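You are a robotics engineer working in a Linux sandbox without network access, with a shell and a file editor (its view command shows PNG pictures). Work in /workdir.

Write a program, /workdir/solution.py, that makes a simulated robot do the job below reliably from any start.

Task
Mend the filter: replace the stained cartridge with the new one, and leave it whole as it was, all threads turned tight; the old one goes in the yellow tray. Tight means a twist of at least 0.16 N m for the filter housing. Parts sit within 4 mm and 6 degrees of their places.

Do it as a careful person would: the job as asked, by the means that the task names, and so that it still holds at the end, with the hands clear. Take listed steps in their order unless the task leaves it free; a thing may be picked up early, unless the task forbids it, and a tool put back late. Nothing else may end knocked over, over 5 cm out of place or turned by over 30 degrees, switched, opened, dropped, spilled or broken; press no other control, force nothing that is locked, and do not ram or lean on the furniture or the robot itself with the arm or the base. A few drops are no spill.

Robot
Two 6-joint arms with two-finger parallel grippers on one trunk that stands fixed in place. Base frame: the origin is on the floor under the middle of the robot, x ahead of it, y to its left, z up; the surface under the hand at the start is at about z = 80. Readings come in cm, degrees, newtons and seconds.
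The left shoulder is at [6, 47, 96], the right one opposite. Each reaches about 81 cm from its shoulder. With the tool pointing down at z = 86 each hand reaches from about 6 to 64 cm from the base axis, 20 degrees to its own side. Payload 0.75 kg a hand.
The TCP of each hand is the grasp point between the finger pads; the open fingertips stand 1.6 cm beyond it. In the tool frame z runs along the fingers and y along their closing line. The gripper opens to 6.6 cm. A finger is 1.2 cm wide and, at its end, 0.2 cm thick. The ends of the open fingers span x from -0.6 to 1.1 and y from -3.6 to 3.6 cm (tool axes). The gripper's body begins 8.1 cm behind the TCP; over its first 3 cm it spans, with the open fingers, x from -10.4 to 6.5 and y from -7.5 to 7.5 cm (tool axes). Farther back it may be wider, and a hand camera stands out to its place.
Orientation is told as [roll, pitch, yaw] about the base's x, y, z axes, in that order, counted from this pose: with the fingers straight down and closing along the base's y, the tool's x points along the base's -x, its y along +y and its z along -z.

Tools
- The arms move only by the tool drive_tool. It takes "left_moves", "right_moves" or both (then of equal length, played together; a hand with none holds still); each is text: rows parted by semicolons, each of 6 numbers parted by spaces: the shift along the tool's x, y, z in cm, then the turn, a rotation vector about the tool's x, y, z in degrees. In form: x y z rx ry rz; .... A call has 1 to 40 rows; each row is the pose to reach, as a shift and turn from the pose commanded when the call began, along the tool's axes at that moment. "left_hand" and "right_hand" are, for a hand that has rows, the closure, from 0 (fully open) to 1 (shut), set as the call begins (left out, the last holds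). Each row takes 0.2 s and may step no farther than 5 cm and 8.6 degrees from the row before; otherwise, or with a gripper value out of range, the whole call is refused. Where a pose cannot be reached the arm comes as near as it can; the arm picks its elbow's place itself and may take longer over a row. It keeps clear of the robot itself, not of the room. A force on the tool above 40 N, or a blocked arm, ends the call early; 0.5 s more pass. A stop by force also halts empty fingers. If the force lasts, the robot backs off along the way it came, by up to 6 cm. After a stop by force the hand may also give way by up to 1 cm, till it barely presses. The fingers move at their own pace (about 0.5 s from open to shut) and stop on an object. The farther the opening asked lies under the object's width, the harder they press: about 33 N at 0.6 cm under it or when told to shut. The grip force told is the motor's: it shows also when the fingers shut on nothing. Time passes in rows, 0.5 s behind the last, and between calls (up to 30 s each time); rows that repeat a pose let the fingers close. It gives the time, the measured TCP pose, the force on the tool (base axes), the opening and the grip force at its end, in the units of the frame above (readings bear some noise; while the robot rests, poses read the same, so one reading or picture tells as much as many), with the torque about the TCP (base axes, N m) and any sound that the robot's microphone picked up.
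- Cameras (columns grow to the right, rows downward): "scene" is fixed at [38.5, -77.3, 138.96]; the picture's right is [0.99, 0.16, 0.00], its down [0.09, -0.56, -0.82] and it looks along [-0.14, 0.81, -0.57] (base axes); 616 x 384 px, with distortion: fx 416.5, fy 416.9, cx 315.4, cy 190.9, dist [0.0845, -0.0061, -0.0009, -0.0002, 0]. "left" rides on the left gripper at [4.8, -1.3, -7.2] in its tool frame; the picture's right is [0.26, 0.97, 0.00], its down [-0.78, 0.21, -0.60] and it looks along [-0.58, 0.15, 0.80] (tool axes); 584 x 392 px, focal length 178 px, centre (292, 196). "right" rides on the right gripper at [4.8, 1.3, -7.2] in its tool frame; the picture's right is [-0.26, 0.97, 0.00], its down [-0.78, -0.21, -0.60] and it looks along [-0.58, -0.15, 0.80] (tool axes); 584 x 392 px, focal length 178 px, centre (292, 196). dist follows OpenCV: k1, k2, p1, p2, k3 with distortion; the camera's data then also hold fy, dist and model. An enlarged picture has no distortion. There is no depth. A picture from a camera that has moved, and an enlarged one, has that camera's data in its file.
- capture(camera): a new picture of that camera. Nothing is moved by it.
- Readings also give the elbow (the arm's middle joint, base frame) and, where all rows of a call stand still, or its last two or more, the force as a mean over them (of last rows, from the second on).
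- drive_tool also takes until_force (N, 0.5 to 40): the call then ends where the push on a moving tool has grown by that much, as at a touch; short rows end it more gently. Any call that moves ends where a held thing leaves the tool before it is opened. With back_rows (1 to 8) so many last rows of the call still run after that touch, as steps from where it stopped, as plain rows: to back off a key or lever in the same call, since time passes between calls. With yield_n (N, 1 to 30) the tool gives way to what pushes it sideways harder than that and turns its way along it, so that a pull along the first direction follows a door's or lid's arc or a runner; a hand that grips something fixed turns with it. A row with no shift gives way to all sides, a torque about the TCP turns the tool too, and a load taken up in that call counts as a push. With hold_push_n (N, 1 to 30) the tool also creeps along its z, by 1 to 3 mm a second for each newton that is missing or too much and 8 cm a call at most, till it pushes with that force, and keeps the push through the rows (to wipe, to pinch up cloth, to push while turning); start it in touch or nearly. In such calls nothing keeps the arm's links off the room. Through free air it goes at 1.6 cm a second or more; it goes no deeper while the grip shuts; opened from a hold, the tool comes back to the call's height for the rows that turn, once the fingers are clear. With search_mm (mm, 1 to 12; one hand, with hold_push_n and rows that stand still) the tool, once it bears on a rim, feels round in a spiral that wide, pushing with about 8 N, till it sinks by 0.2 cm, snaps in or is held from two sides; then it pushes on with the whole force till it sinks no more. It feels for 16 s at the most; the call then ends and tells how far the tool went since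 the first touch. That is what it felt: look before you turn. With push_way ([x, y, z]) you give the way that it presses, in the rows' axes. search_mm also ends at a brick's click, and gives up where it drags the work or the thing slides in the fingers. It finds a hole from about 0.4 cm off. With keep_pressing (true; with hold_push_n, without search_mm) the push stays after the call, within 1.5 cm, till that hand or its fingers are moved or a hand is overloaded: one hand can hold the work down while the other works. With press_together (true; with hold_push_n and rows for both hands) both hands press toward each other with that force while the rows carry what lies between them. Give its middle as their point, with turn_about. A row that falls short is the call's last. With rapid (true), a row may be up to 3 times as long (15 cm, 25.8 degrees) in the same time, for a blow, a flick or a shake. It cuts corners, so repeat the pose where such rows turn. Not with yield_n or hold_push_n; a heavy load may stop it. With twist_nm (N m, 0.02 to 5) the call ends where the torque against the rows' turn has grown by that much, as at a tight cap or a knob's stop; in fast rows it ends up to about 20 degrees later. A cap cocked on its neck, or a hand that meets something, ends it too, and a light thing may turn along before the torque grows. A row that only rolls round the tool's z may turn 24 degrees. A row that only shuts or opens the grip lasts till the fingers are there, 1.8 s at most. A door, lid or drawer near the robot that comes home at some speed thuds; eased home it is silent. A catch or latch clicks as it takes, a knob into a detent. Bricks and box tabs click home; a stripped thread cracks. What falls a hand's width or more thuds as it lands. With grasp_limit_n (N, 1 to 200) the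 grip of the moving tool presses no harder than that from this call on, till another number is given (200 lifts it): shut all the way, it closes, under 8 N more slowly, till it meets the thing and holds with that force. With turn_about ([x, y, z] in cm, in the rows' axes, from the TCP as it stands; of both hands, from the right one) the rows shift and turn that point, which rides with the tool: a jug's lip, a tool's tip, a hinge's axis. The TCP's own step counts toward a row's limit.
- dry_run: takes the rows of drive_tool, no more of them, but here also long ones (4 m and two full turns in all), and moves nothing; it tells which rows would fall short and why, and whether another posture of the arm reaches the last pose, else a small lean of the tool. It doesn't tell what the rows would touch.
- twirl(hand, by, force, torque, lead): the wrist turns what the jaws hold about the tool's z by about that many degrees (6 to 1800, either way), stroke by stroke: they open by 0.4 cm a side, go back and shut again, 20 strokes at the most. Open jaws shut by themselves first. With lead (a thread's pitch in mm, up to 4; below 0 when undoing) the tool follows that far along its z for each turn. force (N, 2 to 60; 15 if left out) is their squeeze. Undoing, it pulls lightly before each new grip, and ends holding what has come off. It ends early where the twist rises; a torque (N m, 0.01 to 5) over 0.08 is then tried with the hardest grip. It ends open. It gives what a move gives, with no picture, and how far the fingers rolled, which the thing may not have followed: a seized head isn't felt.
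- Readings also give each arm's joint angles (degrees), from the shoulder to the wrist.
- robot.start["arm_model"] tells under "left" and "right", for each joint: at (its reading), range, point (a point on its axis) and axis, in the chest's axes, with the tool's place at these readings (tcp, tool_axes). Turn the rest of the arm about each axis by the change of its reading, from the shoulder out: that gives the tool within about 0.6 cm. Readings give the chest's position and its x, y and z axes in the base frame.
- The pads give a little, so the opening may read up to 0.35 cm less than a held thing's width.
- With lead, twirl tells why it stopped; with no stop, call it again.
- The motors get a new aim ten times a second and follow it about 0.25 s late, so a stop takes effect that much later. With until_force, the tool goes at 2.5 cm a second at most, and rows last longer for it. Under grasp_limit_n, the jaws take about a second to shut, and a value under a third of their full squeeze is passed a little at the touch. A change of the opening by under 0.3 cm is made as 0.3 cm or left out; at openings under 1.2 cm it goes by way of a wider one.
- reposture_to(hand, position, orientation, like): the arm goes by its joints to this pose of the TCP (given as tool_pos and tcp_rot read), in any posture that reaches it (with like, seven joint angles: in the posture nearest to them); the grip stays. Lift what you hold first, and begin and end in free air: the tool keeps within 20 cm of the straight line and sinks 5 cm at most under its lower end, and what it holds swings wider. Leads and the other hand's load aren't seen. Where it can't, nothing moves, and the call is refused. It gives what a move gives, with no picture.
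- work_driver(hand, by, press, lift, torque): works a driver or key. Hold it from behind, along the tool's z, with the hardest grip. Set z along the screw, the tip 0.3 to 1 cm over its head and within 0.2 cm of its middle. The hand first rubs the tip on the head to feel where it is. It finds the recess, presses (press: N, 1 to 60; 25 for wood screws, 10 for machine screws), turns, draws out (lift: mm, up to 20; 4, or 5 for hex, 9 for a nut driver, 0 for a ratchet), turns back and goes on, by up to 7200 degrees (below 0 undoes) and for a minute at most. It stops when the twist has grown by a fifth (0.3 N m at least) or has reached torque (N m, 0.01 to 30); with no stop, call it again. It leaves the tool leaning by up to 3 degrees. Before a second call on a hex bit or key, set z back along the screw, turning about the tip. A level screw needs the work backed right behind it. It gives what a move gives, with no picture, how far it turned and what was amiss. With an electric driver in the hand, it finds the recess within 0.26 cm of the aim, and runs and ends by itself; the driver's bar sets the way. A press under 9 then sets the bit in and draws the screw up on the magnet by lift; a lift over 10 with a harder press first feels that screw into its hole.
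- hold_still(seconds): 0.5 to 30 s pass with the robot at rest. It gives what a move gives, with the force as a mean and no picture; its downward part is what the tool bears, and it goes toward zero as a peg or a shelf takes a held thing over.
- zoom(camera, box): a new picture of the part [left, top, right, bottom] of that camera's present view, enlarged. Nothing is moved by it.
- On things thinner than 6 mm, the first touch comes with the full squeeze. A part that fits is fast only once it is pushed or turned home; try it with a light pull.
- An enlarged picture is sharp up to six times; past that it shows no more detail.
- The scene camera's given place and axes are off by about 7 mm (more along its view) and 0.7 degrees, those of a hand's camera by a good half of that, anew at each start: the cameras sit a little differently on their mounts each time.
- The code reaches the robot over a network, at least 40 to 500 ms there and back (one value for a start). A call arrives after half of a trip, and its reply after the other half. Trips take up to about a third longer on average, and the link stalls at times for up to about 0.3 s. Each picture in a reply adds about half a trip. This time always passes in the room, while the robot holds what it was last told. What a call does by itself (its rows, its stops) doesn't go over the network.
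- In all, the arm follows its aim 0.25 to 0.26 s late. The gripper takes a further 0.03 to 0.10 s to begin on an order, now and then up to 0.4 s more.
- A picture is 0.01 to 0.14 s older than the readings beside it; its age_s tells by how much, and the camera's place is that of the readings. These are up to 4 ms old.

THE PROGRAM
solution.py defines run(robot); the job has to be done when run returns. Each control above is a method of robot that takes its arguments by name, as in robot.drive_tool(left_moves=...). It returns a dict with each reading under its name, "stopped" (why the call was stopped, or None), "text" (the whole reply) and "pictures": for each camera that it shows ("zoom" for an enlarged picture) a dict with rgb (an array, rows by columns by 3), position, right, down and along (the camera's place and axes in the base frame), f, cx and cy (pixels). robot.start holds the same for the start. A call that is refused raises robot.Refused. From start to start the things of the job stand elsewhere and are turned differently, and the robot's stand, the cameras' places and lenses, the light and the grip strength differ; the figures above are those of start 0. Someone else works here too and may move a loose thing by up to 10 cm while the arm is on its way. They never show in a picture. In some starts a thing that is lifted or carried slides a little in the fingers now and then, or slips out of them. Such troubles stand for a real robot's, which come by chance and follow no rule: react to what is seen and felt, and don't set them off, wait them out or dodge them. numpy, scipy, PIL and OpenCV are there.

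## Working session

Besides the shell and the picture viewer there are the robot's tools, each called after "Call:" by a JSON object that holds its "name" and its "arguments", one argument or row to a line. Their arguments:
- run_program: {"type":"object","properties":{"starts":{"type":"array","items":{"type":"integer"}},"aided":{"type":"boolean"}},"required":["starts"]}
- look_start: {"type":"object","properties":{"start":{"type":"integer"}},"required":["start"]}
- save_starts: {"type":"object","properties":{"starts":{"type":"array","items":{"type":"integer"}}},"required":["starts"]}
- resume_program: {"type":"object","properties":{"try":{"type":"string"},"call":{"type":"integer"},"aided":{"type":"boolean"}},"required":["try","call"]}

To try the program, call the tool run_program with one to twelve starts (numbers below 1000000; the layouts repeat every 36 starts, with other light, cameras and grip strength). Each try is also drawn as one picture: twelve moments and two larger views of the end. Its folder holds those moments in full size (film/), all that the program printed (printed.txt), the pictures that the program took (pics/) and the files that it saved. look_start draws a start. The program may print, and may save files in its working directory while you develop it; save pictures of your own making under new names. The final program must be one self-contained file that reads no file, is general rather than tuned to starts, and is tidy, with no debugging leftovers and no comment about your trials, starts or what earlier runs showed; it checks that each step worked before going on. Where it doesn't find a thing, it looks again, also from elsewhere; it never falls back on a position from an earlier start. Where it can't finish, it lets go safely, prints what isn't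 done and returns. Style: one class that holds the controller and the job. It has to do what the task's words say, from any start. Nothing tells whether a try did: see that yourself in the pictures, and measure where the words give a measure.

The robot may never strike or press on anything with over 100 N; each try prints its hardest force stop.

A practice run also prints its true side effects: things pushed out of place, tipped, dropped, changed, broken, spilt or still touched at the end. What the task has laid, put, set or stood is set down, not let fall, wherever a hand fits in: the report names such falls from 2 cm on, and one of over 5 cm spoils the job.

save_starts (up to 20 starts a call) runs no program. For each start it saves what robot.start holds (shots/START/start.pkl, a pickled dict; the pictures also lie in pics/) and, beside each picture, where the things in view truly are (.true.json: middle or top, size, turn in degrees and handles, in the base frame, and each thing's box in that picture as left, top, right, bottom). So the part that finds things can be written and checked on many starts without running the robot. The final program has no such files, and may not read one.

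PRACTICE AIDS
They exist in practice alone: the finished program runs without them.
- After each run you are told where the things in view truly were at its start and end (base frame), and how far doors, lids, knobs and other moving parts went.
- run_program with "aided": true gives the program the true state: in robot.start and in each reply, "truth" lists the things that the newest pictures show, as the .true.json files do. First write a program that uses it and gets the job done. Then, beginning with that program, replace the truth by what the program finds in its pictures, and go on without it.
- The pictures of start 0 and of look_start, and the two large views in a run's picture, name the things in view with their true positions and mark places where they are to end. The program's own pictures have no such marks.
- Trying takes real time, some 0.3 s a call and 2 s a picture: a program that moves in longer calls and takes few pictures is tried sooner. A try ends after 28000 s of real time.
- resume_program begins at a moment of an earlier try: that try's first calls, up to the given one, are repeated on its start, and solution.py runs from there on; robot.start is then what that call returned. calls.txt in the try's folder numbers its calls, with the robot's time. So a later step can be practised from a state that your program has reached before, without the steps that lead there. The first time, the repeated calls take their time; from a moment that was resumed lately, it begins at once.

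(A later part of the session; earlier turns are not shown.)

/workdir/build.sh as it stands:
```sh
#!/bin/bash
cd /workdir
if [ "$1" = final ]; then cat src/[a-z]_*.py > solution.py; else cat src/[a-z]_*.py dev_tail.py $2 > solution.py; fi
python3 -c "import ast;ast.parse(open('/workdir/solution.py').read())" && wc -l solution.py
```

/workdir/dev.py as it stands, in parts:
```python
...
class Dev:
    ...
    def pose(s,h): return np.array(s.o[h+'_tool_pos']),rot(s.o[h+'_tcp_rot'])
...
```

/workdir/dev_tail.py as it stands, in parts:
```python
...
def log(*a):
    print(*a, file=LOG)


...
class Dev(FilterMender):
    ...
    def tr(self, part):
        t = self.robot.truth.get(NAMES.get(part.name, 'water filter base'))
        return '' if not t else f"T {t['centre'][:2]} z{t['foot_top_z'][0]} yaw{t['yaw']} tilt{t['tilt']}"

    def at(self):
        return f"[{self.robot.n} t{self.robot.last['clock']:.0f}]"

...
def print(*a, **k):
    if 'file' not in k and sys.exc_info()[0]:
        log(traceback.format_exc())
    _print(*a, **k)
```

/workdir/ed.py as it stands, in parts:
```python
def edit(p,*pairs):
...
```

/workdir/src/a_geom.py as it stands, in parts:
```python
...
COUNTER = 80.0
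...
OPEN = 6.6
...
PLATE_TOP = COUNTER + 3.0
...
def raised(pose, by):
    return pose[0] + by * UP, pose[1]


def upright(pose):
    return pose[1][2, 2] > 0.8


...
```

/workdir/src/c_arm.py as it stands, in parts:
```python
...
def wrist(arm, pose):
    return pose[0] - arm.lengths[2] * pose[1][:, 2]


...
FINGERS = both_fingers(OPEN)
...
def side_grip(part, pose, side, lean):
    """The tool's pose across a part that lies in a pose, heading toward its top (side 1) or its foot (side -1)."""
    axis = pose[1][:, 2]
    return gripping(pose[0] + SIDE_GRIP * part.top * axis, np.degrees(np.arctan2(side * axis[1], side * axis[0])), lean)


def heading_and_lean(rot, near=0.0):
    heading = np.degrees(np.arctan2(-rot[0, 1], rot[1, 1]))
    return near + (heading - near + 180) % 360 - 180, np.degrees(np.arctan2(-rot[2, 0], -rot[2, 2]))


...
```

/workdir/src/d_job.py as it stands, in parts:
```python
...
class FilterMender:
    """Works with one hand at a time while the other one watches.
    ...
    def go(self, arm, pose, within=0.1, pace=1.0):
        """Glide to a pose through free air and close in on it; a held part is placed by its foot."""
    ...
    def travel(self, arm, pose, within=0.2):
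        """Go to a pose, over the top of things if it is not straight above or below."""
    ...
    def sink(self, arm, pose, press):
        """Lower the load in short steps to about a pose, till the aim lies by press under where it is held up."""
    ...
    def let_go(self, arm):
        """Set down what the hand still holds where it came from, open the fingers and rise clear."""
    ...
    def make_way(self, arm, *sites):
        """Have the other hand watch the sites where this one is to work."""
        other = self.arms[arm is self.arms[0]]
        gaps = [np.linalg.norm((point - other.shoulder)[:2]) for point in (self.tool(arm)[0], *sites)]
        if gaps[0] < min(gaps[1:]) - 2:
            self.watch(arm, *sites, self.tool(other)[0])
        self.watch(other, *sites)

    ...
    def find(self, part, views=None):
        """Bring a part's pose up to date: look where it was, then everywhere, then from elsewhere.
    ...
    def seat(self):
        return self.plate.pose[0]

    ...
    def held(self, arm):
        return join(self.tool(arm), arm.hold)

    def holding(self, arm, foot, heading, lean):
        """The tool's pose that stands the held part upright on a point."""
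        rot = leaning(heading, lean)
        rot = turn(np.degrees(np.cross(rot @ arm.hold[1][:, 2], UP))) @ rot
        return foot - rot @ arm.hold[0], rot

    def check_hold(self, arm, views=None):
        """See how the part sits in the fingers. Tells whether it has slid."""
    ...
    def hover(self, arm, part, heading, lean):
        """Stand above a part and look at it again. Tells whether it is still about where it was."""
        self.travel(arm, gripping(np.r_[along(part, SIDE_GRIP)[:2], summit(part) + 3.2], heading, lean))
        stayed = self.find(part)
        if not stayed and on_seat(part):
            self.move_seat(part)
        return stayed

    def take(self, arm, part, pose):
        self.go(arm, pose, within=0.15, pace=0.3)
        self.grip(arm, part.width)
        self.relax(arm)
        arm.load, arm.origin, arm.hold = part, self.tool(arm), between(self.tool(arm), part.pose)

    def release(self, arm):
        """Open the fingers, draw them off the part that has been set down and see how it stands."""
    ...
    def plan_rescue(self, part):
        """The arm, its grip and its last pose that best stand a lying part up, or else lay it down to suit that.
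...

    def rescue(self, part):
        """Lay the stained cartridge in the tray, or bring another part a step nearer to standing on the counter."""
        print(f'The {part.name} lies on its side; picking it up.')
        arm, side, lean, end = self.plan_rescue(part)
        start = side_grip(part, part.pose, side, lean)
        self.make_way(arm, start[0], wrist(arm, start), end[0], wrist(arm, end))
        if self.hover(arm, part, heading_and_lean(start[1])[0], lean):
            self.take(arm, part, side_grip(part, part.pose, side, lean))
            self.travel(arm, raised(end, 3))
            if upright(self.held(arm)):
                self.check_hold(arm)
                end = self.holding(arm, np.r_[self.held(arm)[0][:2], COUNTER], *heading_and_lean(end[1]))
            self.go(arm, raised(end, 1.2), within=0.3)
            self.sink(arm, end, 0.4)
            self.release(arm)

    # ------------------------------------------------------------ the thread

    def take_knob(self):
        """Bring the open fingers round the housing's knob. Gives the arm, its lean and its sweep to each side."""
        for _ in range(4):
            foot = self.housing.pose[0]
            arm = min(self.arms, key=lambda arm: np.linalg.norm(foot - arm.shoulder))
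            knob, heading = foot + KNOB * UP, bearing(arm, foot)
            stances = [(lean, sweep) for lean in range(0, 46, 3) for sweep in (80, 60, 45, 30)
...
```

```bash
cd /workdir && cat src/a_geom.py; cat src/b_shape.py
```

```text
"""Replace the cartridge of a counter-top water filter with two light, compliant arms."""
from contextlib import suppress
from itertools import product
from types import SimpleNamespace

import cv2
import numpy as np
from scipy.optimize import least_squares
from scipy.spatial.transform import Rotation

# Lengths are in cm and angles in degrees. A pose is a pair (position, rotation matrix).
COUNTER = 80.0
UP = np.array([0.0, 0.0, 1.0])
MIDDLE = np.array([40.0, 0.0, COUNTER])
TOOL_DOWN = np.diag([-1.0, 1.0, -1.0])
UPRIGHT = np.eye(3)
OPEN = 6.6
PAD_DEPTH = 0.7

# A lying part is taken at a share of its length, with a grip (side, lean); the first four can stand it up.
SIDE_GRIP = 0.55
SIDE_GRIPS = [(1, -35), (1, -22), (-1, 45), (-1, 25), (1, 0), (-1, 0), (1, 25), (1, 45)]

# The filter: its heights, its thread, and its base as upright posts (x, y, radius, top) in the plate's frame.
PLATE_TOP = COUNTER + 3.0
SPIGOT_TOP = COUNTER + 5.8
TRAY_FLOOR = COUNTER + 0.4
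KNOB = 13.1
KNOB_WIDTH = 4.1
THREAD_PITCH = 0.3
THREAD_LENGTH = 0.6
TIGHT = 0.44  # N m as read from the motors, whose friction is in it
BASE_POSTS = np.array([[0.0, 0.0, 0.7, SPIGOT_TOP], [0.0, 0.0, 2.6, PLATE_TOP + 1.2],
                       [0.0, 0.0, 6.0, PLATE_TOP], [0.0, -4.3, 6.0, PLATE_TOP],
                       *[[x, y, 1.0, COUNTER + 14.1] for x, y in ((3.0, -7.5), (3.5, -10.0), (4.0, -12.5))]])

# Moving about: the room kept round a hand with a load and under it, and the heights that clear things.
ROOM = 2.5
HEADROOM = 3.2
CLUTTER_TOP = COUNTER + 10.0
CARRY_HEIGHT = COUNTER + 17.0
TRAVEL_HEIGHT = COUNTER + 21.0

# The joints that move, a first guess of how far each trails its aim going down and going up, and its doubt.
JOINTS = [0, 1, 3, 4, 5, 6]
LAG = np.array([[-0.24, -1.5, -1.1, -0.16, -0.14, -0.3], [0.24, -0.2, -0.1, 0.16, 0.14, 0.3]])
LAG_DOUBT = np.array([0.17, 0.8, 0.6, 0.2, 0.2, 0.2])
BENT_ELBOW = 30.0
JOINT_GRAIN = np.array([0.06, 0.08, 0.1, 0.2, 0.2, 0.3])

# A part counts as found where the shares of its outline that two views show add up to PROOF. Where it was last seen
# less will do, but not for the boss: the plate's round corners look much like it.
PROOF = 1.05
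PROOF_IN_PLACE = 0.75
PROOF_OF_BOSS = 1.25

# The chart is a top view of the counter's grain; its rows run along x, its columns along y.
CELL = 0.125
CHART_ORIGIN = np.array([18.0, -55.0])
CHART_SHAPE = (496, 920)


# ---------------------------------------------------------------- geometry

def turn(vector):
    return Rotation.from_rotvec(np.radians(vector)).as_matrix()


def turn_vector(rotation):
    return np.degrees(Rotation.from_matrix(rotation).as_rotvec())


def unit(vector):
    return vector / np.linalg.norm(vector, axis=-1, keepdims=True)


def join(outer, inner):
    return outer[0] + outer[1] @ inner[0], outer[1] @ inner[1]


def between(outer, pose):
    """The pose as told in the frame of another."""
    return outer[1].T @ (pose[0] - outer[0]), outer[1].T @ pose[1]


def raised(pose, by):
    return pose[0] + by * UP, pose[1]


def upright(pose):
    return pose[1][2, 2] > 0.8


def straightened(pose):
    return pose[0], turn(np.degrees(np.cross(pose[1][:, 2], UP))) @ pose[1]


def cheapest(ways):
    return min(ways, key=lambda way: way[0], default=(np.inf, None))


def leaning(heading, lean):
    """Tool axes with the fingers leaning out of the vertical toward a heading, closing line level."""
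    return turn([0, 0, heading]) @ turn([0, -lean, 0]) @ TOOL_DOWN


def make_view(picture, on_hand):
    axes = np.array([picture['right'], picture['down'], picture['along']], float).T
    dist = picture.get('dist')
    return SimpleNamespace(
        rgb=np.asarray(picture['rgb']), pos=np.array(picture['position'], float),
        rot=Rotation.from_matrix(axes).as_matrix(),
        f=np.array([picture['f'], picture.get('fy') or picture['f']]),
        centre=np.array([picture['cx'], picture['cy']]) - 0.5,
        dist=None if dist is None else np.array(dist, float), on_hand=on_hand, hidden=(), tints={})


def posed(view, pos, rot):
    return SimpleNamespace(**{**vars(view), 'pos': pos, 'rot': rot})


def nudged(view, step):
    return posed(view, view.pos + step[:3], turn(step[3:6]) @ view.rot)


def rescaled(view, scale):
    return posed(view, MIDDLE + (view.pos - MIDDLE) * scale, view.rot)


def project(view, points):
    """Pixels of points; what lies behind the camera lands far outside the picture."""
    local = (points - view.pos) @ view.rot
    flat = np.clip(local[..., :2] / np.maximum(local[..., 2:], 1e-3), -9, 9)
    if view.dist is not None:
        k1, k2, p1, p2, k3 = view.dist
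        x, y = flat[..., 0], flat[..., 1]
        r2 = np.minimum(x * x + y * y, 2.0)
        gain = 1 + r2 * (k1 + r2 * (k2 + r2 * k3))
        flat = np.stack([x * gain + 2 * p1 * x * y + p2 * (r2 + 2 * x * x),
                         y * gain + 2 * p2 * x * y + p1 * (r2 + 2 * y * y)], -1)
    return flat * view.f + view.centre


def rays(view, pixels):
    flat = (np.asarray(pixels, float) - view.centre) / view.f
    if view.dist is not None:
        flat = cv2.undistortPoints(flat.reshape(-1, 1, 2), np.eye(3), view.dist).reshape(flat.shape)
    return unit(np.concatenate([flat, np.ones_like(flat[..., :1])], -1) @ view.rot.T)


def on_level(view, pixels, height=COUNTER):
    way = rays(view, pixels)
    return view.pos + way * (height - view.pos[2]) / np.minimum(way[..., 2:], -1e-3)


def in_picture(view, pixels, margin=1):
    rows, cols = view.rgb.shape[:2]
    return ((pixels >= margin) & (pixels <= [cols - 1 - margin, rows - 1 - margin])).all(-1)


def sample(image, pixels):
    grid = np.asarray(pixels, np.float32)
    values = cv2.remap(image, grid.reshape(len(grid), -1, 2), None, cv2.INTER_LINEAR,
                       borderMode=cv2.BORDER_REPLICATE)
    return values.reshape(grid.shape[:-1] + image.shape[2:])


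def blur(image, sigma):
    return cv2.GaussianBlur(image, (0, 0), sigma)


# ---------------------------------------------------------------- where a camera truly is

def cell_points(cells, height=COUNTER):
    flat = CHART_ORIGIN + CELL * np.asarray(cells, float)
    return np.concatenate([flat, np.full_like(flat[..., :1], height)], -1)


CHART_POINTS = cell_points(np.moveaxis(np.indices(CHART_SHAPE), 0, -1))


def grain(view):
    """The counter's grain as this view shows it from above, and how sharp it is in each cell."""
    pixels = project(view, CHART_POINTS).astype(np.float32)
    a, b = np.gradient(pixels, axis=(0, 1))
    area = np.abs(a[..., 0] * b[..., 1] - a[..., 1] * b[..., 0])
    sharp = area / (np.sqrt((a * a + b * b).sum(-1)) + 1e-6) * in_picture(view, pixels)
    light = np.log(cv2.cvtColor(view.rgb, cv2.COLOR_RGB2GRAY).astype(np.float32) + 12)
    top = sample(blur(light, 0.5), pixels)
    band = blur(top, 0.8) - blur(top, 3.5)
    return band / np.sqrt(blur(band * band, 6) + 0.03 ** 2), np.where(sharp > 0.16, sharp, 0)


def match_grain(view, chart, reach, most=220):
    """Pixels of the view and the points of the chart whose grain they show."""
    top, sharp = grain(view)
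    half, reach = 14, int(reach / CELL)
    side = 2 * half + 1
    usable = cv2.erode(sharp, np.ones((side - 6, side - 6), np.uint8), borderValue=0)
    usable *= cv2.blur((np.abs(top) > 0.45).astype(np.float32), (side, side)) > 0.3
    usable[:half], usable[-half:], usable[:, :half], usable[:, -half:] = 0, 0, 0, 0
    cells = np.argwhere(usable[::12, ::12] > 0) * 12
    luck = np.random.default_rng(0).random(len(cells))
    cells = cells[np.argsort(luck / np.minimum(usable[tuple(cells.T)], 1) ** 1.5)[:most]]
    padded = np.pad(chart, half + reach)
    seen, found = [], []
    for i, j in cells:
        score = cv2.matchTemplate(padded[i:i + side + 2 * reach, j:j + side + 2 * reach],
                                  top[i - half:i + half + 1, j - half:j + half + 1], cv2.TM_CCOEFF_NORMED)
        _, best, _, (v, u) = cv2.minMaxLoc(score)
        if best > 0.42 and 0 < u < 2 * reach and 0 < v < 2 * reach:
            peak = [0.5 * (lo - hi) / (lo + hi - 2 * best - 1e-9)
                    for lo, hi in (score[[u - 1, u + 1], v], score[u, [v - 1, v + 1]])]
            seen.append((i, j))
            found.append(np.array([i + u - reach, j + v - reach]) + peak)
    if not seen:
        return np.zeros((0, 2)), np.zeros((0, 3))
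    return project(view, cell_points(seen)), cell_points(found)


def agreeing_turn(view, pixels, points):
    """The turn of the camera that most matches agree on, and which ones these are."""
    seen, wanted = rays(view, pixels), unit(points - view.pos)
    best, agree = np.eye(3), np.zeros(len(seen), bool)
    for pair in np.random.default_rng(0).integers(len(seen), size=(150, 2)):
        left, _, right = np.linalg.svd(wanted[pair].T @ seen[pair])
        rotation = left @ np.diag([1, 1, np.linalg.det(left @ right)]) @ right
        near = np.linalg.norm(seen @ rotation.T - wanted, axis=1) < 0.02
        if np.trace(rotation) > 2.94 and near.sum() > agree.sum():
            best, agree = rotation, near
    return best, agree


def locate(view, chart, lost):
    """The view at the pose where it fits the chart, or None if it shows too little of the counter."""
    for span in ((5.0, 1.2, 0.5) if lost else (1.0, 0.5)):
        pixels, points = match_grain(view, chart, span)
        if len(pixels) < 8:
            return None
        guess, rough = view, span > 2
        if rough:
            rotation, agree = agreeing_turn(view, pixels, points)
            if agree.sum() < 6:
                return None
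            guess, pixels, points = posed(view, view.pos, rotation @ view.rot), pixels[agree], points[agree]
        trust = np.repeat([1.0, 0.05] if rough else [0.2, 0.05] if lost else [2.0, 1.0], 3)

        def misfit(step):
            return np.r_[(project(nudged(guess, step), points) - pixels).ravel(), step * trust]

        fit = least_squares(misfit, np.zeros(6), loss='cauchy', f_scale=1.0 if rough else 0.4)
        view = nudged(guess, fit.x)
    view.spread = 0.3 * np.sqrt(np.diag(np.linalg.inv(fit.jac.T @ fit.jac)))
    good = np.linalg.norm(fit.fun[:-6].reshape(-1, 2), axis=1) < 0.8
    return view if good.sum() >= max(15, len(good) / 3) else None


def draw_chart(views):
    total, weight = np.zeros((2,) + CHART_SHAPE, np.float32)
    for view in views:
        top, sharp = grain(view)
        busy = np.clip(cv2.blur((np.abs(top) > 0.45).astype(np.float32), (11, 11)) * 2, 0, 1)
        share = np.minimum(sharp, 1) ** 2 * busy ** 3
        total += share * top
        weight += share
    return total / (weight + 0.01)


def adjust(views, given, spreads):
    """Move all views together till they agree on a flat counter, staying near their given poses."""
    links = []
    for b, fixed in enumerate(views):
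        chart = draw_chart([fixed])
        for a in range(b):
            pixels, points = match_grain(views[a], chart, 1.0, 120)
            if len(pixels) >= 12:
                links.append((a, b, pixels, project(fixed, points)))

    def misfit(steps):
        moved = [nudged(view, step) for view, step in zip(views, steps.reshape(-1, 6))]
        errors = [(on_level(moved[a], here) - on_level(moved[b], there))[:, :2].ravel() / 0.05
                  for a, b, here, there in links]
        errors = [np.sign(e) * np.sqrt(np.log1p(e * e)) for e in errors]
        priors = [np.r_[(view.pos - start.pos) / spread[0], turn_vector(view.rot @ start.rot.T) / spread[1]]
                  for view, start, spread in zip(moved, given, spreads)]
        return np.concatenate(errors + priors)

    steps = least_squares(misfit, np.zeros(6 * len(views)), max_nfev=40).x.reshape(-1, 6)
    return [nudged(view, step) for view, step in zip(views, steps)]


# ---------------------------------------------------------------- finding the parts

def lathe(*profile):
    """Surface points of a round piece, from (radius, height) pairs."""
    angles = np.radians(np.arange(0, 360, 5))
    return np.array([[r * np.cos(a), r * np.sin(a), z] for r, z in profile for a in angles])


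def slab(xs, ys, corner, *heights):
    """Surface points of a flat piece with rounded corners."""
    angles = np.radians(np.arange(2.5, 360, 5))
    x, y = np.cos(angles), np.sin(angles)
    x = corner * x + np.where(x < 0, xs[0] + corner, xs[1] - corner)
    y = corner * y + np.where(y < 0, ys[0] + corner, ys[1] - corner)
    return np.concatenate([np.c_[x, y, np.full(len(x), z)] for z in heights])


def make_part(name, colour, pieces, marks, freedom, **sizes):
    """marks (height, radius inside, radius outside) tell a part from what is around it; freedom is as in fit_part."""
    points = np.concatenate(pieces)
    return SimpleNamespace(name=name, colour=colour, pieces=pieces, marks=marks, freedom=freedom, pose=None,
                           points=np.r_[points[::6], pieces[0][::6] * [1, 1, 0]], top=points[:, 2].max(),
                           radius=np.linalg.norm(points[:, :2], axis=1).max(), **sizes)


def make_parts():
    """The parts of the job. Each has its origin under its middle; the plate's is at the foot of the boss."""
    candle = lathe((2.05, 1.2), *[(2.05 * np.cos(a), 8.05 + 1.15 * np.sin(a)) for a in np.radians(range(0, 91, 10))])
    candle_marks = [(z, 1.2, 2.7) for z in (2.0, 4.0, 6.0, 7.6)]
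    candle_sizes = dict(grip=5.4, depth=PAD_DEPTH, shoulder=9.2, width=4.0, rest=1.2, headroom=HEADROOM / 2)
    housing = [lathe((3.06, 0), (3.06, 1.9)), lathe((2.96, 10.95), (2.96, 11.6), (2.2, 11.8)),
               lathe((2.1, 11.8), (2.1, 13.7), (1.9, 14))]
    end_cap = lathe((2.18, 0), (2.18, 1.2))
    tray = np.r_[slab((-5.8, 5.8), (-4.55, 4.55), 1.5, 0.0), slab((-6.75, 6.75), (-5.5, 5.5), 1.8, 2.15)]
    standing = [1.5, 1.5, 0.5, 0.01, 0.01, 0.01]
    return (
        make_part('housing', 'blue', housing, [(1.0, 2.5, 3.8), (11.3, 2.0, 3.6), (13.0, 1.2, 3.6)], standing,
                  grip=10.6, depth=-0.9, shoulder=11.8, width=5.75, rest=0.0, headroom=HEADROOM),
        make_part('stained cartridge', 'brown', [candle], candle_marks, standing, **candle_sizes),
        make_part('new cartridge', 'white', [end_cap, candle], candle_marks, standing, **candle_sizes),
        make_part('tray', 'yellow', [tray], [(1.5, 4.0, 8.5)], [1.5, 1.5, 0.01, 0.01, 0.01, 20]),
        make_part('boss', 'white', [lathe((2.6, 0), (2.6, 1.0), (2.5, 1.2))], [], [1.5, 1.5] + [0.01] * 4, rest=0.0),
        make_part('plate', 'white', [slab((-5.2, 5.2), (-9.5, 5.5), 1.2, 0.0)], [], [0.01] * 5 + [20]))


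def along(part, share):
    """The point on a part's axis at a share of its height."""
    return part.pose[0] + share * part.top * part.pose[1][:, 2]


def summit(part):
    return (part.pose[0] + part.points @ part.pose[1].T)[:, 2].max()


def on_seat(part):
    return upright(part.pose) and -0.5 < part.pose[0][2] - PLATE_TOP - part.rest < 1.2


def lying(azimuth):
    return turn([0, 0, azimuth]) @ turn([0, 90, 0])


def reversed_ends(part):
    return along(part, 1.0), part.pose[1] @ turn([0, 180, 0])


def tint(view, colour):
    """How much each pixel has of a colour: about 1 on the part and about 0 around it."""
    if colour not in view.tints:
        r, g, b = np.moveaxis(view.rgb.astype(np.float32), -1, 0)
        if colour == 'blue':
            value = np.minimum((b - r) / (b + r + 20) / 0.45, (b - g) / (b + g + 20) / 0.17 + 0.1)
        elif colour == 'brown':
            value = (r - g) / (r + g + 20) / 0.2
        elif colour == 'yellow':
            value = np.minimum((r - b) / (r + b + 20) / 0.45, (2 * g - r - b) / (r + g + 20) / 0.17)
        else:
            least, most = np.min([r, g, b], 0), np.max([r, g, b], 0)
            value = np.log((np.clip(3 * least - 1.3 * most, 0, least) + 25) / 95) / 0.7
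        view.tints[colour] = value
    return view.tints[colour]


def outline(pieces, pose, view):
    """Points on a part's outline (in its own frame) and their outward directions in the picture."""
    hulls, rims = [], []
    for piece in pieces:
        pixels = project(view, pose[0] + piece @ pose[1].T).astype(np.float32)
        order = cv2.convexHull(pixels, returnPoints=False)[:, 0]
        hulls.append(pixels[order])
        rims.append(piece[np.r_[order, order[0]]])
    hulls += [cv2.convexHull(project(view, corners).astype(np.float32)) for corners in view.hidden]
    points, normals = [], []
    for k, rim in enumerate(rims):
        flat = project(view, pose[0] + rim @ pose[1].T)
        way = np.r_[0, np.cumsum(np.linalg.norm(np.diff(rim, axis=0), axis=1))]
        at = np.arange(0.1, way[-1], 0.25)
        spots = np.stack([np.interp(at, way, column) for column in rim.T], -1)
        along = unit(np.diff(flat, axis=0) + 1e-9)[np.searchsorted(way, at) - 1]
        pixels = project(view, pose[0] + spots @ pose[1].T)
        keep = in_picture(view, pixels, 4)
        for other in hulls[:k] + hulls[k + 1:]:
            keep &= np.array([cv2.pointPolygonTest(other, tuple(p), True) for p in pixels]) < -2
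        points.append(spots[keep])
        normals.append(along[keep, ::-1] * [1, -1])
    return np.concatenate(points), np.concatenate(normals)


def find_edges(view, colour, pixels, normals, per_cm, reach):
    """For each pixel of an outline, how far out from it the colour ends, and whether it does.

    A white part in the shade may be darker than the plate behind it, so it is told by its light, smooth surface."""
    image, step = tint(view, colour), max(0.5, per_cm * 0.015)
    half = int(reach * per_cm / step) + 7
    offsets = np.arange(-half, half + 1) * step
    lines = pixels[:, None] + normals[:, None] * offsets[:, None]
    sideways = (normals[:, ::-1] * [1, -1])[:, None] * per_cm
    profile = np.mean([sample(image, lines + sideways * s) for s in np.linspace(-0.25, 0.25, 7)], 0)
    taps = np.arange(-7, 8) * np.exp(-np.arange(-7, 8) ** 2 / 12.5)
    fall = cv2.filter2D(profile, -1, -taps[None] / taps[8:].sum(), borderType=cv2.BORDER_REPLICATE)
    if colour == 'white':
        fall = np.where(profile - np.abs(fall) / 2 > 0, np.abs(fall), fall)
    best = np.argmax((np.minimum(fall, 0.5 + 0.2 * fall) * (1 - 0.5 * (offsets / offsets[-1]) ** 2))[:, 1:-1], 1) + 1
    lo, mid, hi = (fall[np.arange(len(best)), best + k] for k in (-1, 0, 1))
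    gaps = offsets[best] + step * np.clip(0.5 * (lo - hi) / (lo + hi - 2 * mid - 1e-9), -1, 1)
    if colour != 'white':
        return gaps, mid > 0.2
    inside = pixels + normals * (gaps[:, None] - 1.5 - 0.25 * per_cm)
    surface = sample(blur(image, 0.8), inside[:, None] + sideways * np.linspace(-0.4, 0.4, 5)[:, None])
    return gaps, (mid > 0.08 + 2 * np.abs(np.diff(surface, 2)).mean(1)) & (surface.mean(1) > -0.3)


def fit_part(part, pose, views, freedom, reach=0.8, frame=None):
    """Lay a part's outline on the views. Gives its pose and, per view, the share of the outline found.

    freedom says how far the pose may plausibly be off: three shifts and three turns, in base axes or a frame's.
    Each view may also show the outline a little shifted and swollen."""
    freedom, frame = np.array(freedom, float), frame or (pose[0] + part.top / 2 * pose[1][:, 2], UPRIGHT)
    state = np.zeros(6 + 3 * len(views))

    def moved(by):
        return join(join(frame, (by[:3] * freedom[:3], turn(by[3:] * freedom[3:]))), between(frame, pose))

    for span in (reach, reach * 0.7, reach * 0.4, 0.2, 0.12):
        poses = [moved(state[:6] + by) for by in np.eye(7, 6, -1) * 0.01]
        rows, totals = [np.zeros((0, len(state) + 2))], np.ones(len(views))
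        for k, view in enumerate(views):
            points, normals = outline(part.pieces, poses[0], view)
            if len(points) < 15:
                continue
            pixels = np.array([project(view, pos + points @ rot.T) for pos, rot in poses])
            sight = poses[0][0] + poses[0][1] @ points.mean(0) - view.pos
            per_cm = view.f[0] / max(sight @ view.rot[:, 2], 3.0)
            doubt = 0.04 + 0.5 * sight @ sight / 60 ** 2 if view.on_hand else 0.08
            slopes = np.zeros((len(points), len(state)))
            slopes[:, :6] = ((pixels[1:] - pixels[0]) * normals).sum(-1).T / 0.01
            slopes[:, 6 + 3 * k:9 + 3 * k] = np.c_[normals * doubt, np.full(len(points), 0.04)] * per_cm
            expected = pixels[0] + normals * (slopes[:, 6:] @ state[6:])[:, None]
            gaps, found = find_edges(view, part.colour, expected, normals, per_cm, span)
            noise, totals[k] = 0.03 * per_cm + 0.25, len(points)
            rows.append(np.c_[slopes / noise, gaps / noise, np.full(len(points), k)][found])
        rows, step = np.concatenate(rows), np.zeros(len(state))
        slopes, gaps, scale = rows[:, :-2], rows[:, -2], max(1.0, span / 0.15)
        for _ in range(10):
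            weighted = slopes.T * 0.15 / (scale ** 2 + (gaps - slopes @ step) ** 2)
            step = np.linalg.solve(weighted @ slopes + np.eye(len(state)), weighted @ gaps - state)
        state += step
    close = np.abs(gaps - slopes @ step) < 2
    return moved(state[:6]), np.bincount(rows[close, -1].astype(int), minlength=len(views)) / totals


def likely_places(part, views, stances, count=6):
    """Poses anywhere on the counter where the views show most of the part's colour; stances are (height, axes)."""
    found = []
    for height, axes in stances:
        feet = CHART_POINTS[::4, ::4] + (height - COUNTER) * UP
        score = np.zeros(feet.shape[:2], np.float32)
        for view in views:
            image = tint(view, part.colour)
            image = np.maximum(image, np.percentile(image, 60))
            for level, inside, outside in part.marks:
                middles = feet + level * axes[:, 2]
                across = unit(np.cross(middles - view.pos, axes[:, 2]))
                centre = project(view, middles)
                aside = project(view, middles + across) - centre
                a, b, c, d = (sample(image, centre + aside * r) for r in (-inside, inside, -outside, outside))
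                score += np.clip(np.minimum(a, b) - np.maximum(c, d), 0, 0.5) * in_picture(view, centre)
        score = blur(score, 1.0)
        for cell in np.argwhere((score == cv2.dilate(score, np.ones((9, 9)))) & (score > 0.4 * score.max())):
            found.append((score[tuple(cell)], (feet[tuple(cell)], axes)))
    return [pose for _, pose in sorted(found, key=lambda item: -item[0])[:count]]


def bare_counter(views):
    """For each cell of the chart, the distance to the nearest place where no two views agree on flat grain."""
    grains = []
    for top, sharp in map(grain, views):
        fine = np.clip(top - blur(top, 2), -0.8, 0.8) * (sharp > 0)
        grains.append(fine / np.sqrt(blur(fine * fine, 5) + 0.04))
    agree = np.max([blur(a * b, 5) for k, a in enumerate(grains) for b in grains[:k]], 0)
    return cv2.distanceTransform(cv2.medianBlur((agree > 0.45).astype(np.uint8), 11), cv2.DIST_L2, 5) * CELL


def room_at(bare, points):
    return sample(bare, ((np.asarray(points)[..., :2] - CHART_ORIGIN) / CELL)[..., ::-1])
```

```bash
cd /workdir && cat x_topple.py; echo ------; cat x_moved.py; echo ------; cat dev_tail.py; echo -----; cat ed.py; cat rep.sh; ls runs/048_start21 | head -20
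```

```text
def tipped(part, spot, pose, azimuth):
    R = turn(33 * np.array([-np.sin(np.radians(azimuth)), np.cos(np.radians(azimuth)), 0]))
    return spot + (part.radius * 0.55 + 0.5) * UP + R @ (pose[0] - spot), R @ pose[1]


def topple(job, part, spot, azimuth):
    """dev: carry a part to a spot and let it fall over toward an azimuth"""
    goal = lambda arm, views: spot
    arm, lean = job.choose(part, goal)
    heading = job.approach(arm, part, part.pose[0], lean)[1]
    job.make_way(arm, part.pose[0], spot)
    job.hover(arm, part, heading, lean); job.pick(arm, part, heading, lean)
    pose = job.holding(arm, spot + 3.5 * UP, job.approach(arm, part, spot, lean)[1], lean)
    job.travel(arm, pose)
    job.go(arm, tipped(part, spot, raised(pose, -3.5), azimuth), within=0.4)
    arm.load = None; job.jaws(arm, 0.0); job.let_go(arm)
    part.pose = spot, UPRIGHT
    job.robot.hold_still(seconds=2)
    job.find(part)
    log(job.at(), '== toppled', part.name, part.pose[0], part.pose[1][:, 2], job.tr(part))


def run(robot):
    job = Dev(Spy(robot))
    rng = np.random.default_rng(int(abs(robot.start['left_tool_pos'][0]) * 100))
    real = job.transfer
    def transfer(part, goal):
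        if goal != job.housing_seat:
            a, b = part.pose[0], goal(job.choose(part, goal)[0], None)
            cells = CHART_POINTS[::8, ::8].reshape(-1, 3)
            cells = cells[(cells[:, 0] > job.front_edge + 11) & (distances(cells, job.posts(part)).min(1) > 3.2)]
            for _ in range(200):
                spot = cells[np.argmin(np.linalg.norm(cells - (a + (b - a) * rng.random() + rng.normal(0, 4, 3)), axis=1))]
                az = rng.random() * 360
                far = spot + 0.9 * part.top * lying(az)[:, 2]
                if far[0] > job.front_edge + 9 and distances(np.array([far, (far + spot) / 2]), job.posts(part)).min() > 1:
                    arm, lean = FilterMender.choose(job, part, lambda arm, views: spot)
                    pose = gripping(spot + part.grip * UP, job.approach(arm, part, spot, lean)[1], lean, part.depth)
                    if job.rescue_effort(arm, tipped(part, spot, pose, az), job.posts(part)) < 40: break
            try:
                topple(job, part, spot, az)
            except InterruptedError as e:
                log('topple failed', e)
                for arm in job.arms: job.let_go(arm)
                job.find(part)
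        return real(part, goal)
    job.transfer = transfer
    try:
        job.run()
    except Exception:
        log(traceback.format_exc()); print(traceback.format_exc()[-600:])
    log('cpu', time.process_time(), 'calls', job.robot.n, 'clock', job.robot.last['clock'])
------


def run(robot):
    """dev: pretend that things were moved, by falsifying where they are believed to be"""
    job = Dev(Spy(robot))
    rng = np.random.default_rng(int(abs(robot.start['left_tool_pos'][0]) * 100))
    def shift(lo=5, hi=10):
        a = rng.random() * 6.283
        return rng.uniform(lo, hi) * np.array([np.cos(a), np.sin(a), 0])
    real = job.transfer
    def transfer(part, goal):
        if part is job.old:
            d = shift(3, 8); log('== fake base+old', d); job.plate.pose = job.plate.pose[0] + d, job.plate.pose[1]; part.pose = part.pose[0] + d, UPRIGHT
            d = shift(); job.tray.pose = job.tray.pose[0] + d, turn([0, 0, rng.uniform(-25, 25)]) @ job.tray.pose[1]; log('== fake tray', d)
        if part is job.new or goal == job.housing_seat:
            d = shift(); part.pose = part.pose[0] + d, part.pose[1]; log('== fake', part.name, d)
        return real(part, goal)
    job.transfer = transfer
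    carry, done = job.carry, set()
    def carry2(arm, part, goal, lean):
        if goal in (job.cartridge_seat, job.housing_seat) and part.name not in done:
            done.add(part.name); d = shift(3, 8); log('== fake base', d)
            job.plate.pose = job.plate.pose[0] + d, job.plate.pose[1]
            if goal == job.housing_seat: job.new.pose = job.new.pose[0] + d, job.new.pose[1]
        return carry(arm, part, goal, lean)
    job.carry = carry2
    knob, first = job.take_knob, []
    def knob2():
        if not first:
            first.append(1); d = shift(3, 9); log('== fake all', d)
            job.plate.pose = job.plate.pose[0] + d, job.plate.pose[1]; job.housing.pose = job.housing.pose[0] + d, UPRIGHT
        return knob()
    job.take_knob = knob2
    try:
        job.run()
    except Exception:
        log(traceback.format_exc()); print(traceback.format_exc()[-600:])
    log('cpu', time.process_time(), 'calls', job.robot.n, 'clock', job.robot.last['clock'])
------


# ======== development logging (not part of the final file)
import pickle, time, traceback, sys, io
np.set_printoptions(precision=2, suppress=True, linewidth=220)
LOG = open('log.txt', 'w', buffering=1)
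NAMES = {'housing': 'filter housing', 'stained cartridge': 'stained cartridge', 'new cartridge': 'cartridge', 'tray': 'yellow tray'}


def log(*a):
    print(*a, file=LOG)


class Spy:
    def __init__(self, robot):
        self.r, self.start, self.Refused, self.n, self.truth, self.last = robot, robot.start, robot.Refused, 0, {}, robot.start
        self.take(robot.start)

    def take(self, o):
        for t in o.get('truth') or []:
            self.truth[t['name']] = t
        if 'clock' in o:
            self.last = o

    def __getattr__(self, name):
        def call(**k):
            self.n += 1
            o = getattr(self.r, name)(**k)
            self.take(o)
            if o.get('stopped'):
                log('  !! STOP', self.n, o['stopped'])
            for line in o['text'].split('\n'):
                if any(w in line for w in ('sound', 'heard', 'short', 'microphone', 'thud', 'crack', 'click')):
                    log('  !!', self.n, line[:200])
            return o
        return call


class Dev(FilterMender):
    looks = 0
    def tr(self, part):
        t = self.robot.truth.get(NAMES.get(part.name, 'water filter base'))
        return '' if not t else f"T {t['centre'][:2]} z{t['foot_top_z'][0]} yaw{t['yaw']} tilt{t['tilt']}"

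    def at(self):
        return f"[{self.robot.n} t{self.robot.last['clock']:.0f}]"

    def measure(self, part, guesses, views, anywhere=False, freedom=None, frame=None):
        pose = super().measure(part, guesses, views, anywhere, freedom, frame); reach = 1.5 if anywhere else 0.8
        fits = FITS[-len(guesses):] if guesses else []
        best = max(fits, key=lambda f: sum(f[1])) if fits else None
        Dev.looks += 1
        if best:
            log(self.at(), f'm{Dev.looks}', part.name, 'OK' if pose else 'NONE', best[0][0], 'ax', np.degrees(best[0][1][:2, 2]), np.round(best[1], 2), self.tr(part))
        if SAVE:
            vs = [{k: (cv2.imencode('.png', v)[1] if k == 'rgb' else v) for k, v in vars(w).items() if k != 'tints'} for w in views]
            pickle.dump((part.name, guesses, vs, freedom, reach, pose), open(f'm{Dev.looks}.pkl', 'wb'))
        return pose

    def fix(self, arm):
        g = true_camera(arm, arm.angles, arm.errors); n = arm.fixes[-1] if arm.fixes else None
        ok = super().fix(arm); v = arm.camera
        if not ok: log(self.at(), '  fix', arm.hand, 'FAILED')
        else: log(self.at(), '  fix', arm.hand[0], v.pos - g[0], turn_vector(v.rot @ g[1].T), 'sp %.2f' % v.spread[:3].max())
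        return ok

    def true_scale(self):
        s = super().true_scale(); log('== scale', round(s, 4)); return s

    def go(self, arm, pose, within=0.1, pace=1.0):
        n = self.robot.n
        super().go(arm, pose, within, pace)
        t = self.tool(arm); o = self.robot.last
        log(self.at(), '  go', arm.hand[0], pose[0], np.round(heading_and_lean(pose[1])), 'n', self.robot.n - n, 'err', t[0] - pose[0], '%.2f' % np.linalg.norm(turn_vector(t[1] @ pose[1].T)), 'F', o[arm.hand + '_force'])

    def drive(self, arm, poses, free=False, **options):
        super().drive(arm, poses, free, **options)
        if not free:
            t = self.tool(arm); o = self.robot.last
            log(self.at(), '    dr', arm.hand[0], poses[-1][0], 'err', t[0] - poses[-1][0], turn_vector(t[1] @ poses[-1][1].T), 'F', o[arm.hand + '_force'], 'T', o[arm.hand + '_ft_torque'], 'w', arm.width, 'tw %.2f' % arm.twist)

    def jaws(self, arm, closure):
        p = self.tool(arm)[0]
        super().jaws(arm, closure)
        log(self.at(), '  jaws', closure, arm.width, self.robot.last[arm.hand + '_grasp_force'], 'moved', self.tool(arm)[0] - p, 'F', self.robot.last[arm.hand + '_force'], 'T', self.robot.last[arm.hand + '_ft_torque'])

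    def choose(self, part, goal):
        arm, lean = super().choose(part, goal)
        log(self.at(), '== choose', part.name, arm.hand, lean, goal(arm, None))
        self.keep()
        return arm, lean

    def plan_rescue(self, part):
        self.keep()
        way = super().plan_rescue(part)
        log(self.at(), '== rescue', part.name, way[0].hand, way[1], round(way[2]), way[3][0], np.round(heading_and_lean(way[3][1])))
        return way

    def take_knob(self):
        self.keep()
        out = super().take_knob()
        log(self.at(), '== knob', out[0].hand, out[1:])
        return out

    def survey(self):
        super().survey()
        log('== plate yaw', turn_vector(self.plate.pose[1])[2].round(1), 'scene', self.scene.pos - self.robot.start['pictures']['scene']['position'])
        for a in self.arms: log('  ', a.hand, len(a.fixes), a.errors, 'cost', (fix_misfit(a, a.errors) ** 2).sum().round())
        cv2.imwrite('bare.png', np.clip(self.bare * 30 + (self.bare > 0) * 50, 0, 255).astype(np.uint8))

    def keep(self):
        if SAVE:
            pickle.dump({k: v for k, v in vars(self).items() if k not in ('robot', 'transfer', 'carry', 'take_knob')}, open(f'state{self.robot.n}.pkl', 'wb'))


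FITS, _fit = [], fit_part
def fit_part(*a, **k):
    FITS.append(_fit(*a, **k))
    return FITS[-1]


SAVE = True
def run(robot):
    job = Dev(Spy(robot))
    try:
        job.run()
    except Exception:
        log(traceback.format_exc()); print(traceback.format_exc()[-600:])
    log('cpu', time.process_time(), 'calls', job.robot.n, 'clock', job.robot.last['clock'])


_print = print
def print(*a, **k):
    if 'file' not in k and sys.exc_info()[0]:
        log(traceback.format_exc())
    _print(*a, **k)
-----
def edit(p,*pairs):
    p='/workdir/'+p
    s=open(p).read()
    for a,b in pairs:
        if isinstance(a,tuple):
            i=s.index(a[0]); j=s.index(a[1],i) if a[1] else len(s); s=s[:i]+b+s[j:]
        else:
            assert s.count(a)==1,(a,s.count(a)); s=s.replace(a,b)
    open(p,'w').write(s)
#!/bin/bash
# compact report of runs: rep.sh 021
for d in /workdir/runs/$1_start*; do echo "--- $(basename $d) $(tail -1 $d/log.txt)"; grep -E "!!|NONE|FAILED|Error" $d/log.txt | cut -c1-${2:-150} | head -${3:-8}
grep -E "==" $d/log.txt | sed -E 's/^\[[0-9]+ t[0-9]+\] //; s/== //; s/choose //; s/ cartridge//; s/ scene.*//; s/ \[.*//' | tr '\n' ';'; echo; grep "  dr" $d/log.txt | tail -7 | sed 's/.*tw//' | tr '\n' ' '; echo; done
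bare.png
calls.txt
film
film.png
log.txt
m1.pkl
m10.pkl
m11.pkl
m12.pkl
m13.pkl
m14.pkl
m15.pkl
m16.pkl
m17.pkl
m18.pkl
m19.pkl
m2.pkl
m20.pkl
m21.pkl
m22.pkl
```

```bash
cd /workdir; cat t_resc.py
```

```text
exec(open('/workdir/lib.py').read()); exec(open('/workdir/src/d_job.py').read())
import re,os
from multiprocessing import Pool
def job(run,k):
    fs=sorted(glob.glob(f'{run}/state*.pkl'),key=lambda f:int(re.search(r'state(\d+)',f)[1]))
    J=FilterMender.__new__(FilterMender); J.__dict__.update(pickle.load(open(fs[1],'rb')))
    for name,p in zip(('housing','old','new','tray','boss','plate'),make_parts()):
        p.pose=getattr(J,name).pose; setattr(J,name,p)
    self=J; J.clutter=np.zeros((0,4))
    width = self.bare.mean(1)
    self.front_edge = CHART_ORIGIN[0] + CELL * np.argmax(width > 0.3 * width.max())
    cells = CHART_POINTS[::16, ::16][self.bare[::16, ::16] == 0]
    cells = cells[(cells[:, 0] > self.front_edge + 3) & (distances(cells, self.posts()).min(1) > 3.5)]
    self.clutter = np.c_[cells[:, :2], np.tile([2.0, CLUTTER_TOP], (len(cells), 1))]
    return J
def follow(arm,poses,stat):
    for a,b in zip(poses,poses[1:]):
        for p in glide(arm,a,b,0.5):
            arm.angles=true_angles(arm,p,arm.angles); t=true_tool(arm,arm.angles,arm.errors)
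            stat.append(np.r_[arm.angles,np.linalg.norm(t[0]-p[0])])
def one(run):
    rng=np.random.default_rng([int(sys.argv[2]),int(run.split('start')[1])])
    J=job(run,0); out=['%s %s edge %.1f'%(os.path.basename(run),J.seat()[:2].round(),J.front_edge-J.seat()[0])]
    for part,goal in ((J.housing,J.parking_place),(J.old,J.tray_place),(J.new,J.cartridge_seat),(J.housing,J.housing_seat)):
        arm,lean=J.choose(part,goal); g=goal(arm,None); a=[J.approach(arm,part,f,lean) for f in (part.pose[0],g)]
        s=gripping(part.pose[0]+part.grip*UP,a[0][1],lean,part.depth); arm.load,arm.hold=part,between(s,part.pose); e=J.holding(arm,g,a[1][1],lean)
        hs=[J.safe_height(arm,ps)-(s[0]-part.pose[0])[2]-80 for ps in ([s],glide(arm,s,e),[e])]; arm.load=None
        line='  %s %s%d(%+d,%+d|%d) %s h%s'%(part.name[:3],arm.hand[0],lean,a[0][1]-bearing(arm,part.pose[0]),a[1][1]-bearing(arm,g),a[0][0]+a[1][0],(g-J.seat())[:2].round(),np.round(hs).astype(int))
        start=part.pose
        for trial in range(int(sys.argv[3])):
            while True:
                m=start[0]+rng.random()*(g-start[0])+rng.normal(0,5,3); m[2]=80+part.radius; R=lying(rng.random()*360)
                part.pose=m-R[:,2]*part.top/2,R
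                ends=np.array([along(part,k) for k in (0.1,.5,.9)])
                if distances(ends,J.posts(part)).min()>part.radius-0.5 and m[0]>J.front_edge+2: break
            line+=' | %s'%(m-J.seat())[:2].round()
            for stage in range(4):
                t=time.process_time()
                try: arm,side,lean,end=J.plan_rescue(part)
                except RuntimeError: line+=' FAIL'; break
                t=time.process_time()-t
                s=side_grip(part,part.pose,side,lean); hold=between(s,part.pose); P=J.posts(part)
                site=part.pose[0]; wy=site[:2]-arm.shoulder[:2]; w=gripping(np.r_[arm.shoulder[:2]+unit(wy)*max(np.linalg.norm(wy)-20,22),TRAVEL_HEIGHT],bearing(arm,site),35)
                arm.angles=true_angles(arm,w,arm.at); st=[]
                up=lambda p:overhead(arm,p)
                follow(arm,[w,up(s),s,raised(s,8),raised(end,8),end,up(end),w],st); st=np.array(st)
                part.pose=join(end,hold)
                bad=st[:,4].min()<12 or st[:,4].max()>124 or np.abs(st[:,[3,5]]).max()>172 or st[:,6].max()>0.3
                line+=' %s%+d/%d c%d,%d'%(arm.hand[0],side,lean,effort(arm,s,P,8),effort(arm,end,J.posts(part,J.tray.pose[0]) if part is J.old else P,8))+(' BAD p%d,%d r%d,%d e%.1f'%(st[:,4].min(),st[:,4].max(),np.abs(st[:,3]).max(),np.abs(st[:,5]).max(),st[:,6].max()) if bad else '')
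                if upright(part.pose) or part is J.old: break
        out.append(line); part.pose=g,UPRIGHT
    return '\n'.join(out)
if __name__=='__main__':
    with Pool(os.cpu_count()) as p:
        for o in p.imap(one,sorted(glob.glob('runs/'+sys.argv[1]))): print(o)
```

```bash
cd /workdir && cp -r src old/src_048 && python3 - <<'E'
from ed import edit
edit('src/d_job.py',
(('    def rescue(self, part):', '    # ------------------------------------------------------------ the thread'),
'''    def roll_clear(self, arm, part, pose):
        """If the base is in the way of one finger at a grip, roll the lying part off it. Tells whether it was."""
        points, rim = pose[0] + FINGERS @ pose[1].T, self.plate.pieces[0]
        local = (points - self.seat()) @ self.plate.pose[1]
        blocked = ((local > rim.min(0) - [0.5, 0.5, np.inf]) & (local < rim.max(0) + [0.5, 0.5, 0.2])).all(1)
        sides = np.unique(np.sign(FINGERS[blocked, 1]))
        if len(sides) != 1:
            return False
        pos, rot = raised(pose, PLATE_TOP + 0.4 - points[:, 2].min())
        self.go(arm, (pos, rot), within=0.15, pace=0.3)
        self.go(arm, (pos - sides[0] * (OPEN - part.width + 2) * rot[:, 1], rot), within=0.5, pace=0.15)
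        self.let_go(arm)
        self.find(part)
        return True

    def rescue(self, part):
        """Lay the stained cartridge in the tray, or bring another part a step nearer to standing on the counter."""
        print(f'The {part.name} lies on its side; picking it up.')
        arm, side, lean, end = self.plan_rescue(part)
        start = side_grip(part, part.pose, side, lean)
        self.make_way(arm, start[0], wrist(arm, start), end[0], wrist(arm, end))
        if not self.hover(arm, part, heading_and_lean(start[1])[0], lean):
            return
        start = side_grip(part, part.pose, side, lean)
        if self.roll_clear(arm, part, start):
            return
        self.take(arm, part, start)
        self.travel(arm, raised(end, 3))
        if upright(self.held(arm)):
            self.check_hold(arm)
            end = self.holding(arm, np.r_[self.held(arm)[0][:2], COUNTER], *heading_and_lean(end[1]))
        self.go(arm, raised(end, 1.2), within=0.3)
        self.sink(arm, end, 0.4)
        self.release(arm)

'''))
E
cat >> dev_tail.py <<'E'


_roll = FilterMender.roll_clear
def roll_logged(self, arm, part, pose):
    out = _roll(self, arm, part, pose)
    log(self.at(), '== roll_clear', part.name, out, part.pose[0], self.tr(part))
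    return out
Dev.roll_clear = roll_logged
E
./build.sh dev x_topple.py; awk 'length>120' src/*.py
```

```text
1744 solution.py
```

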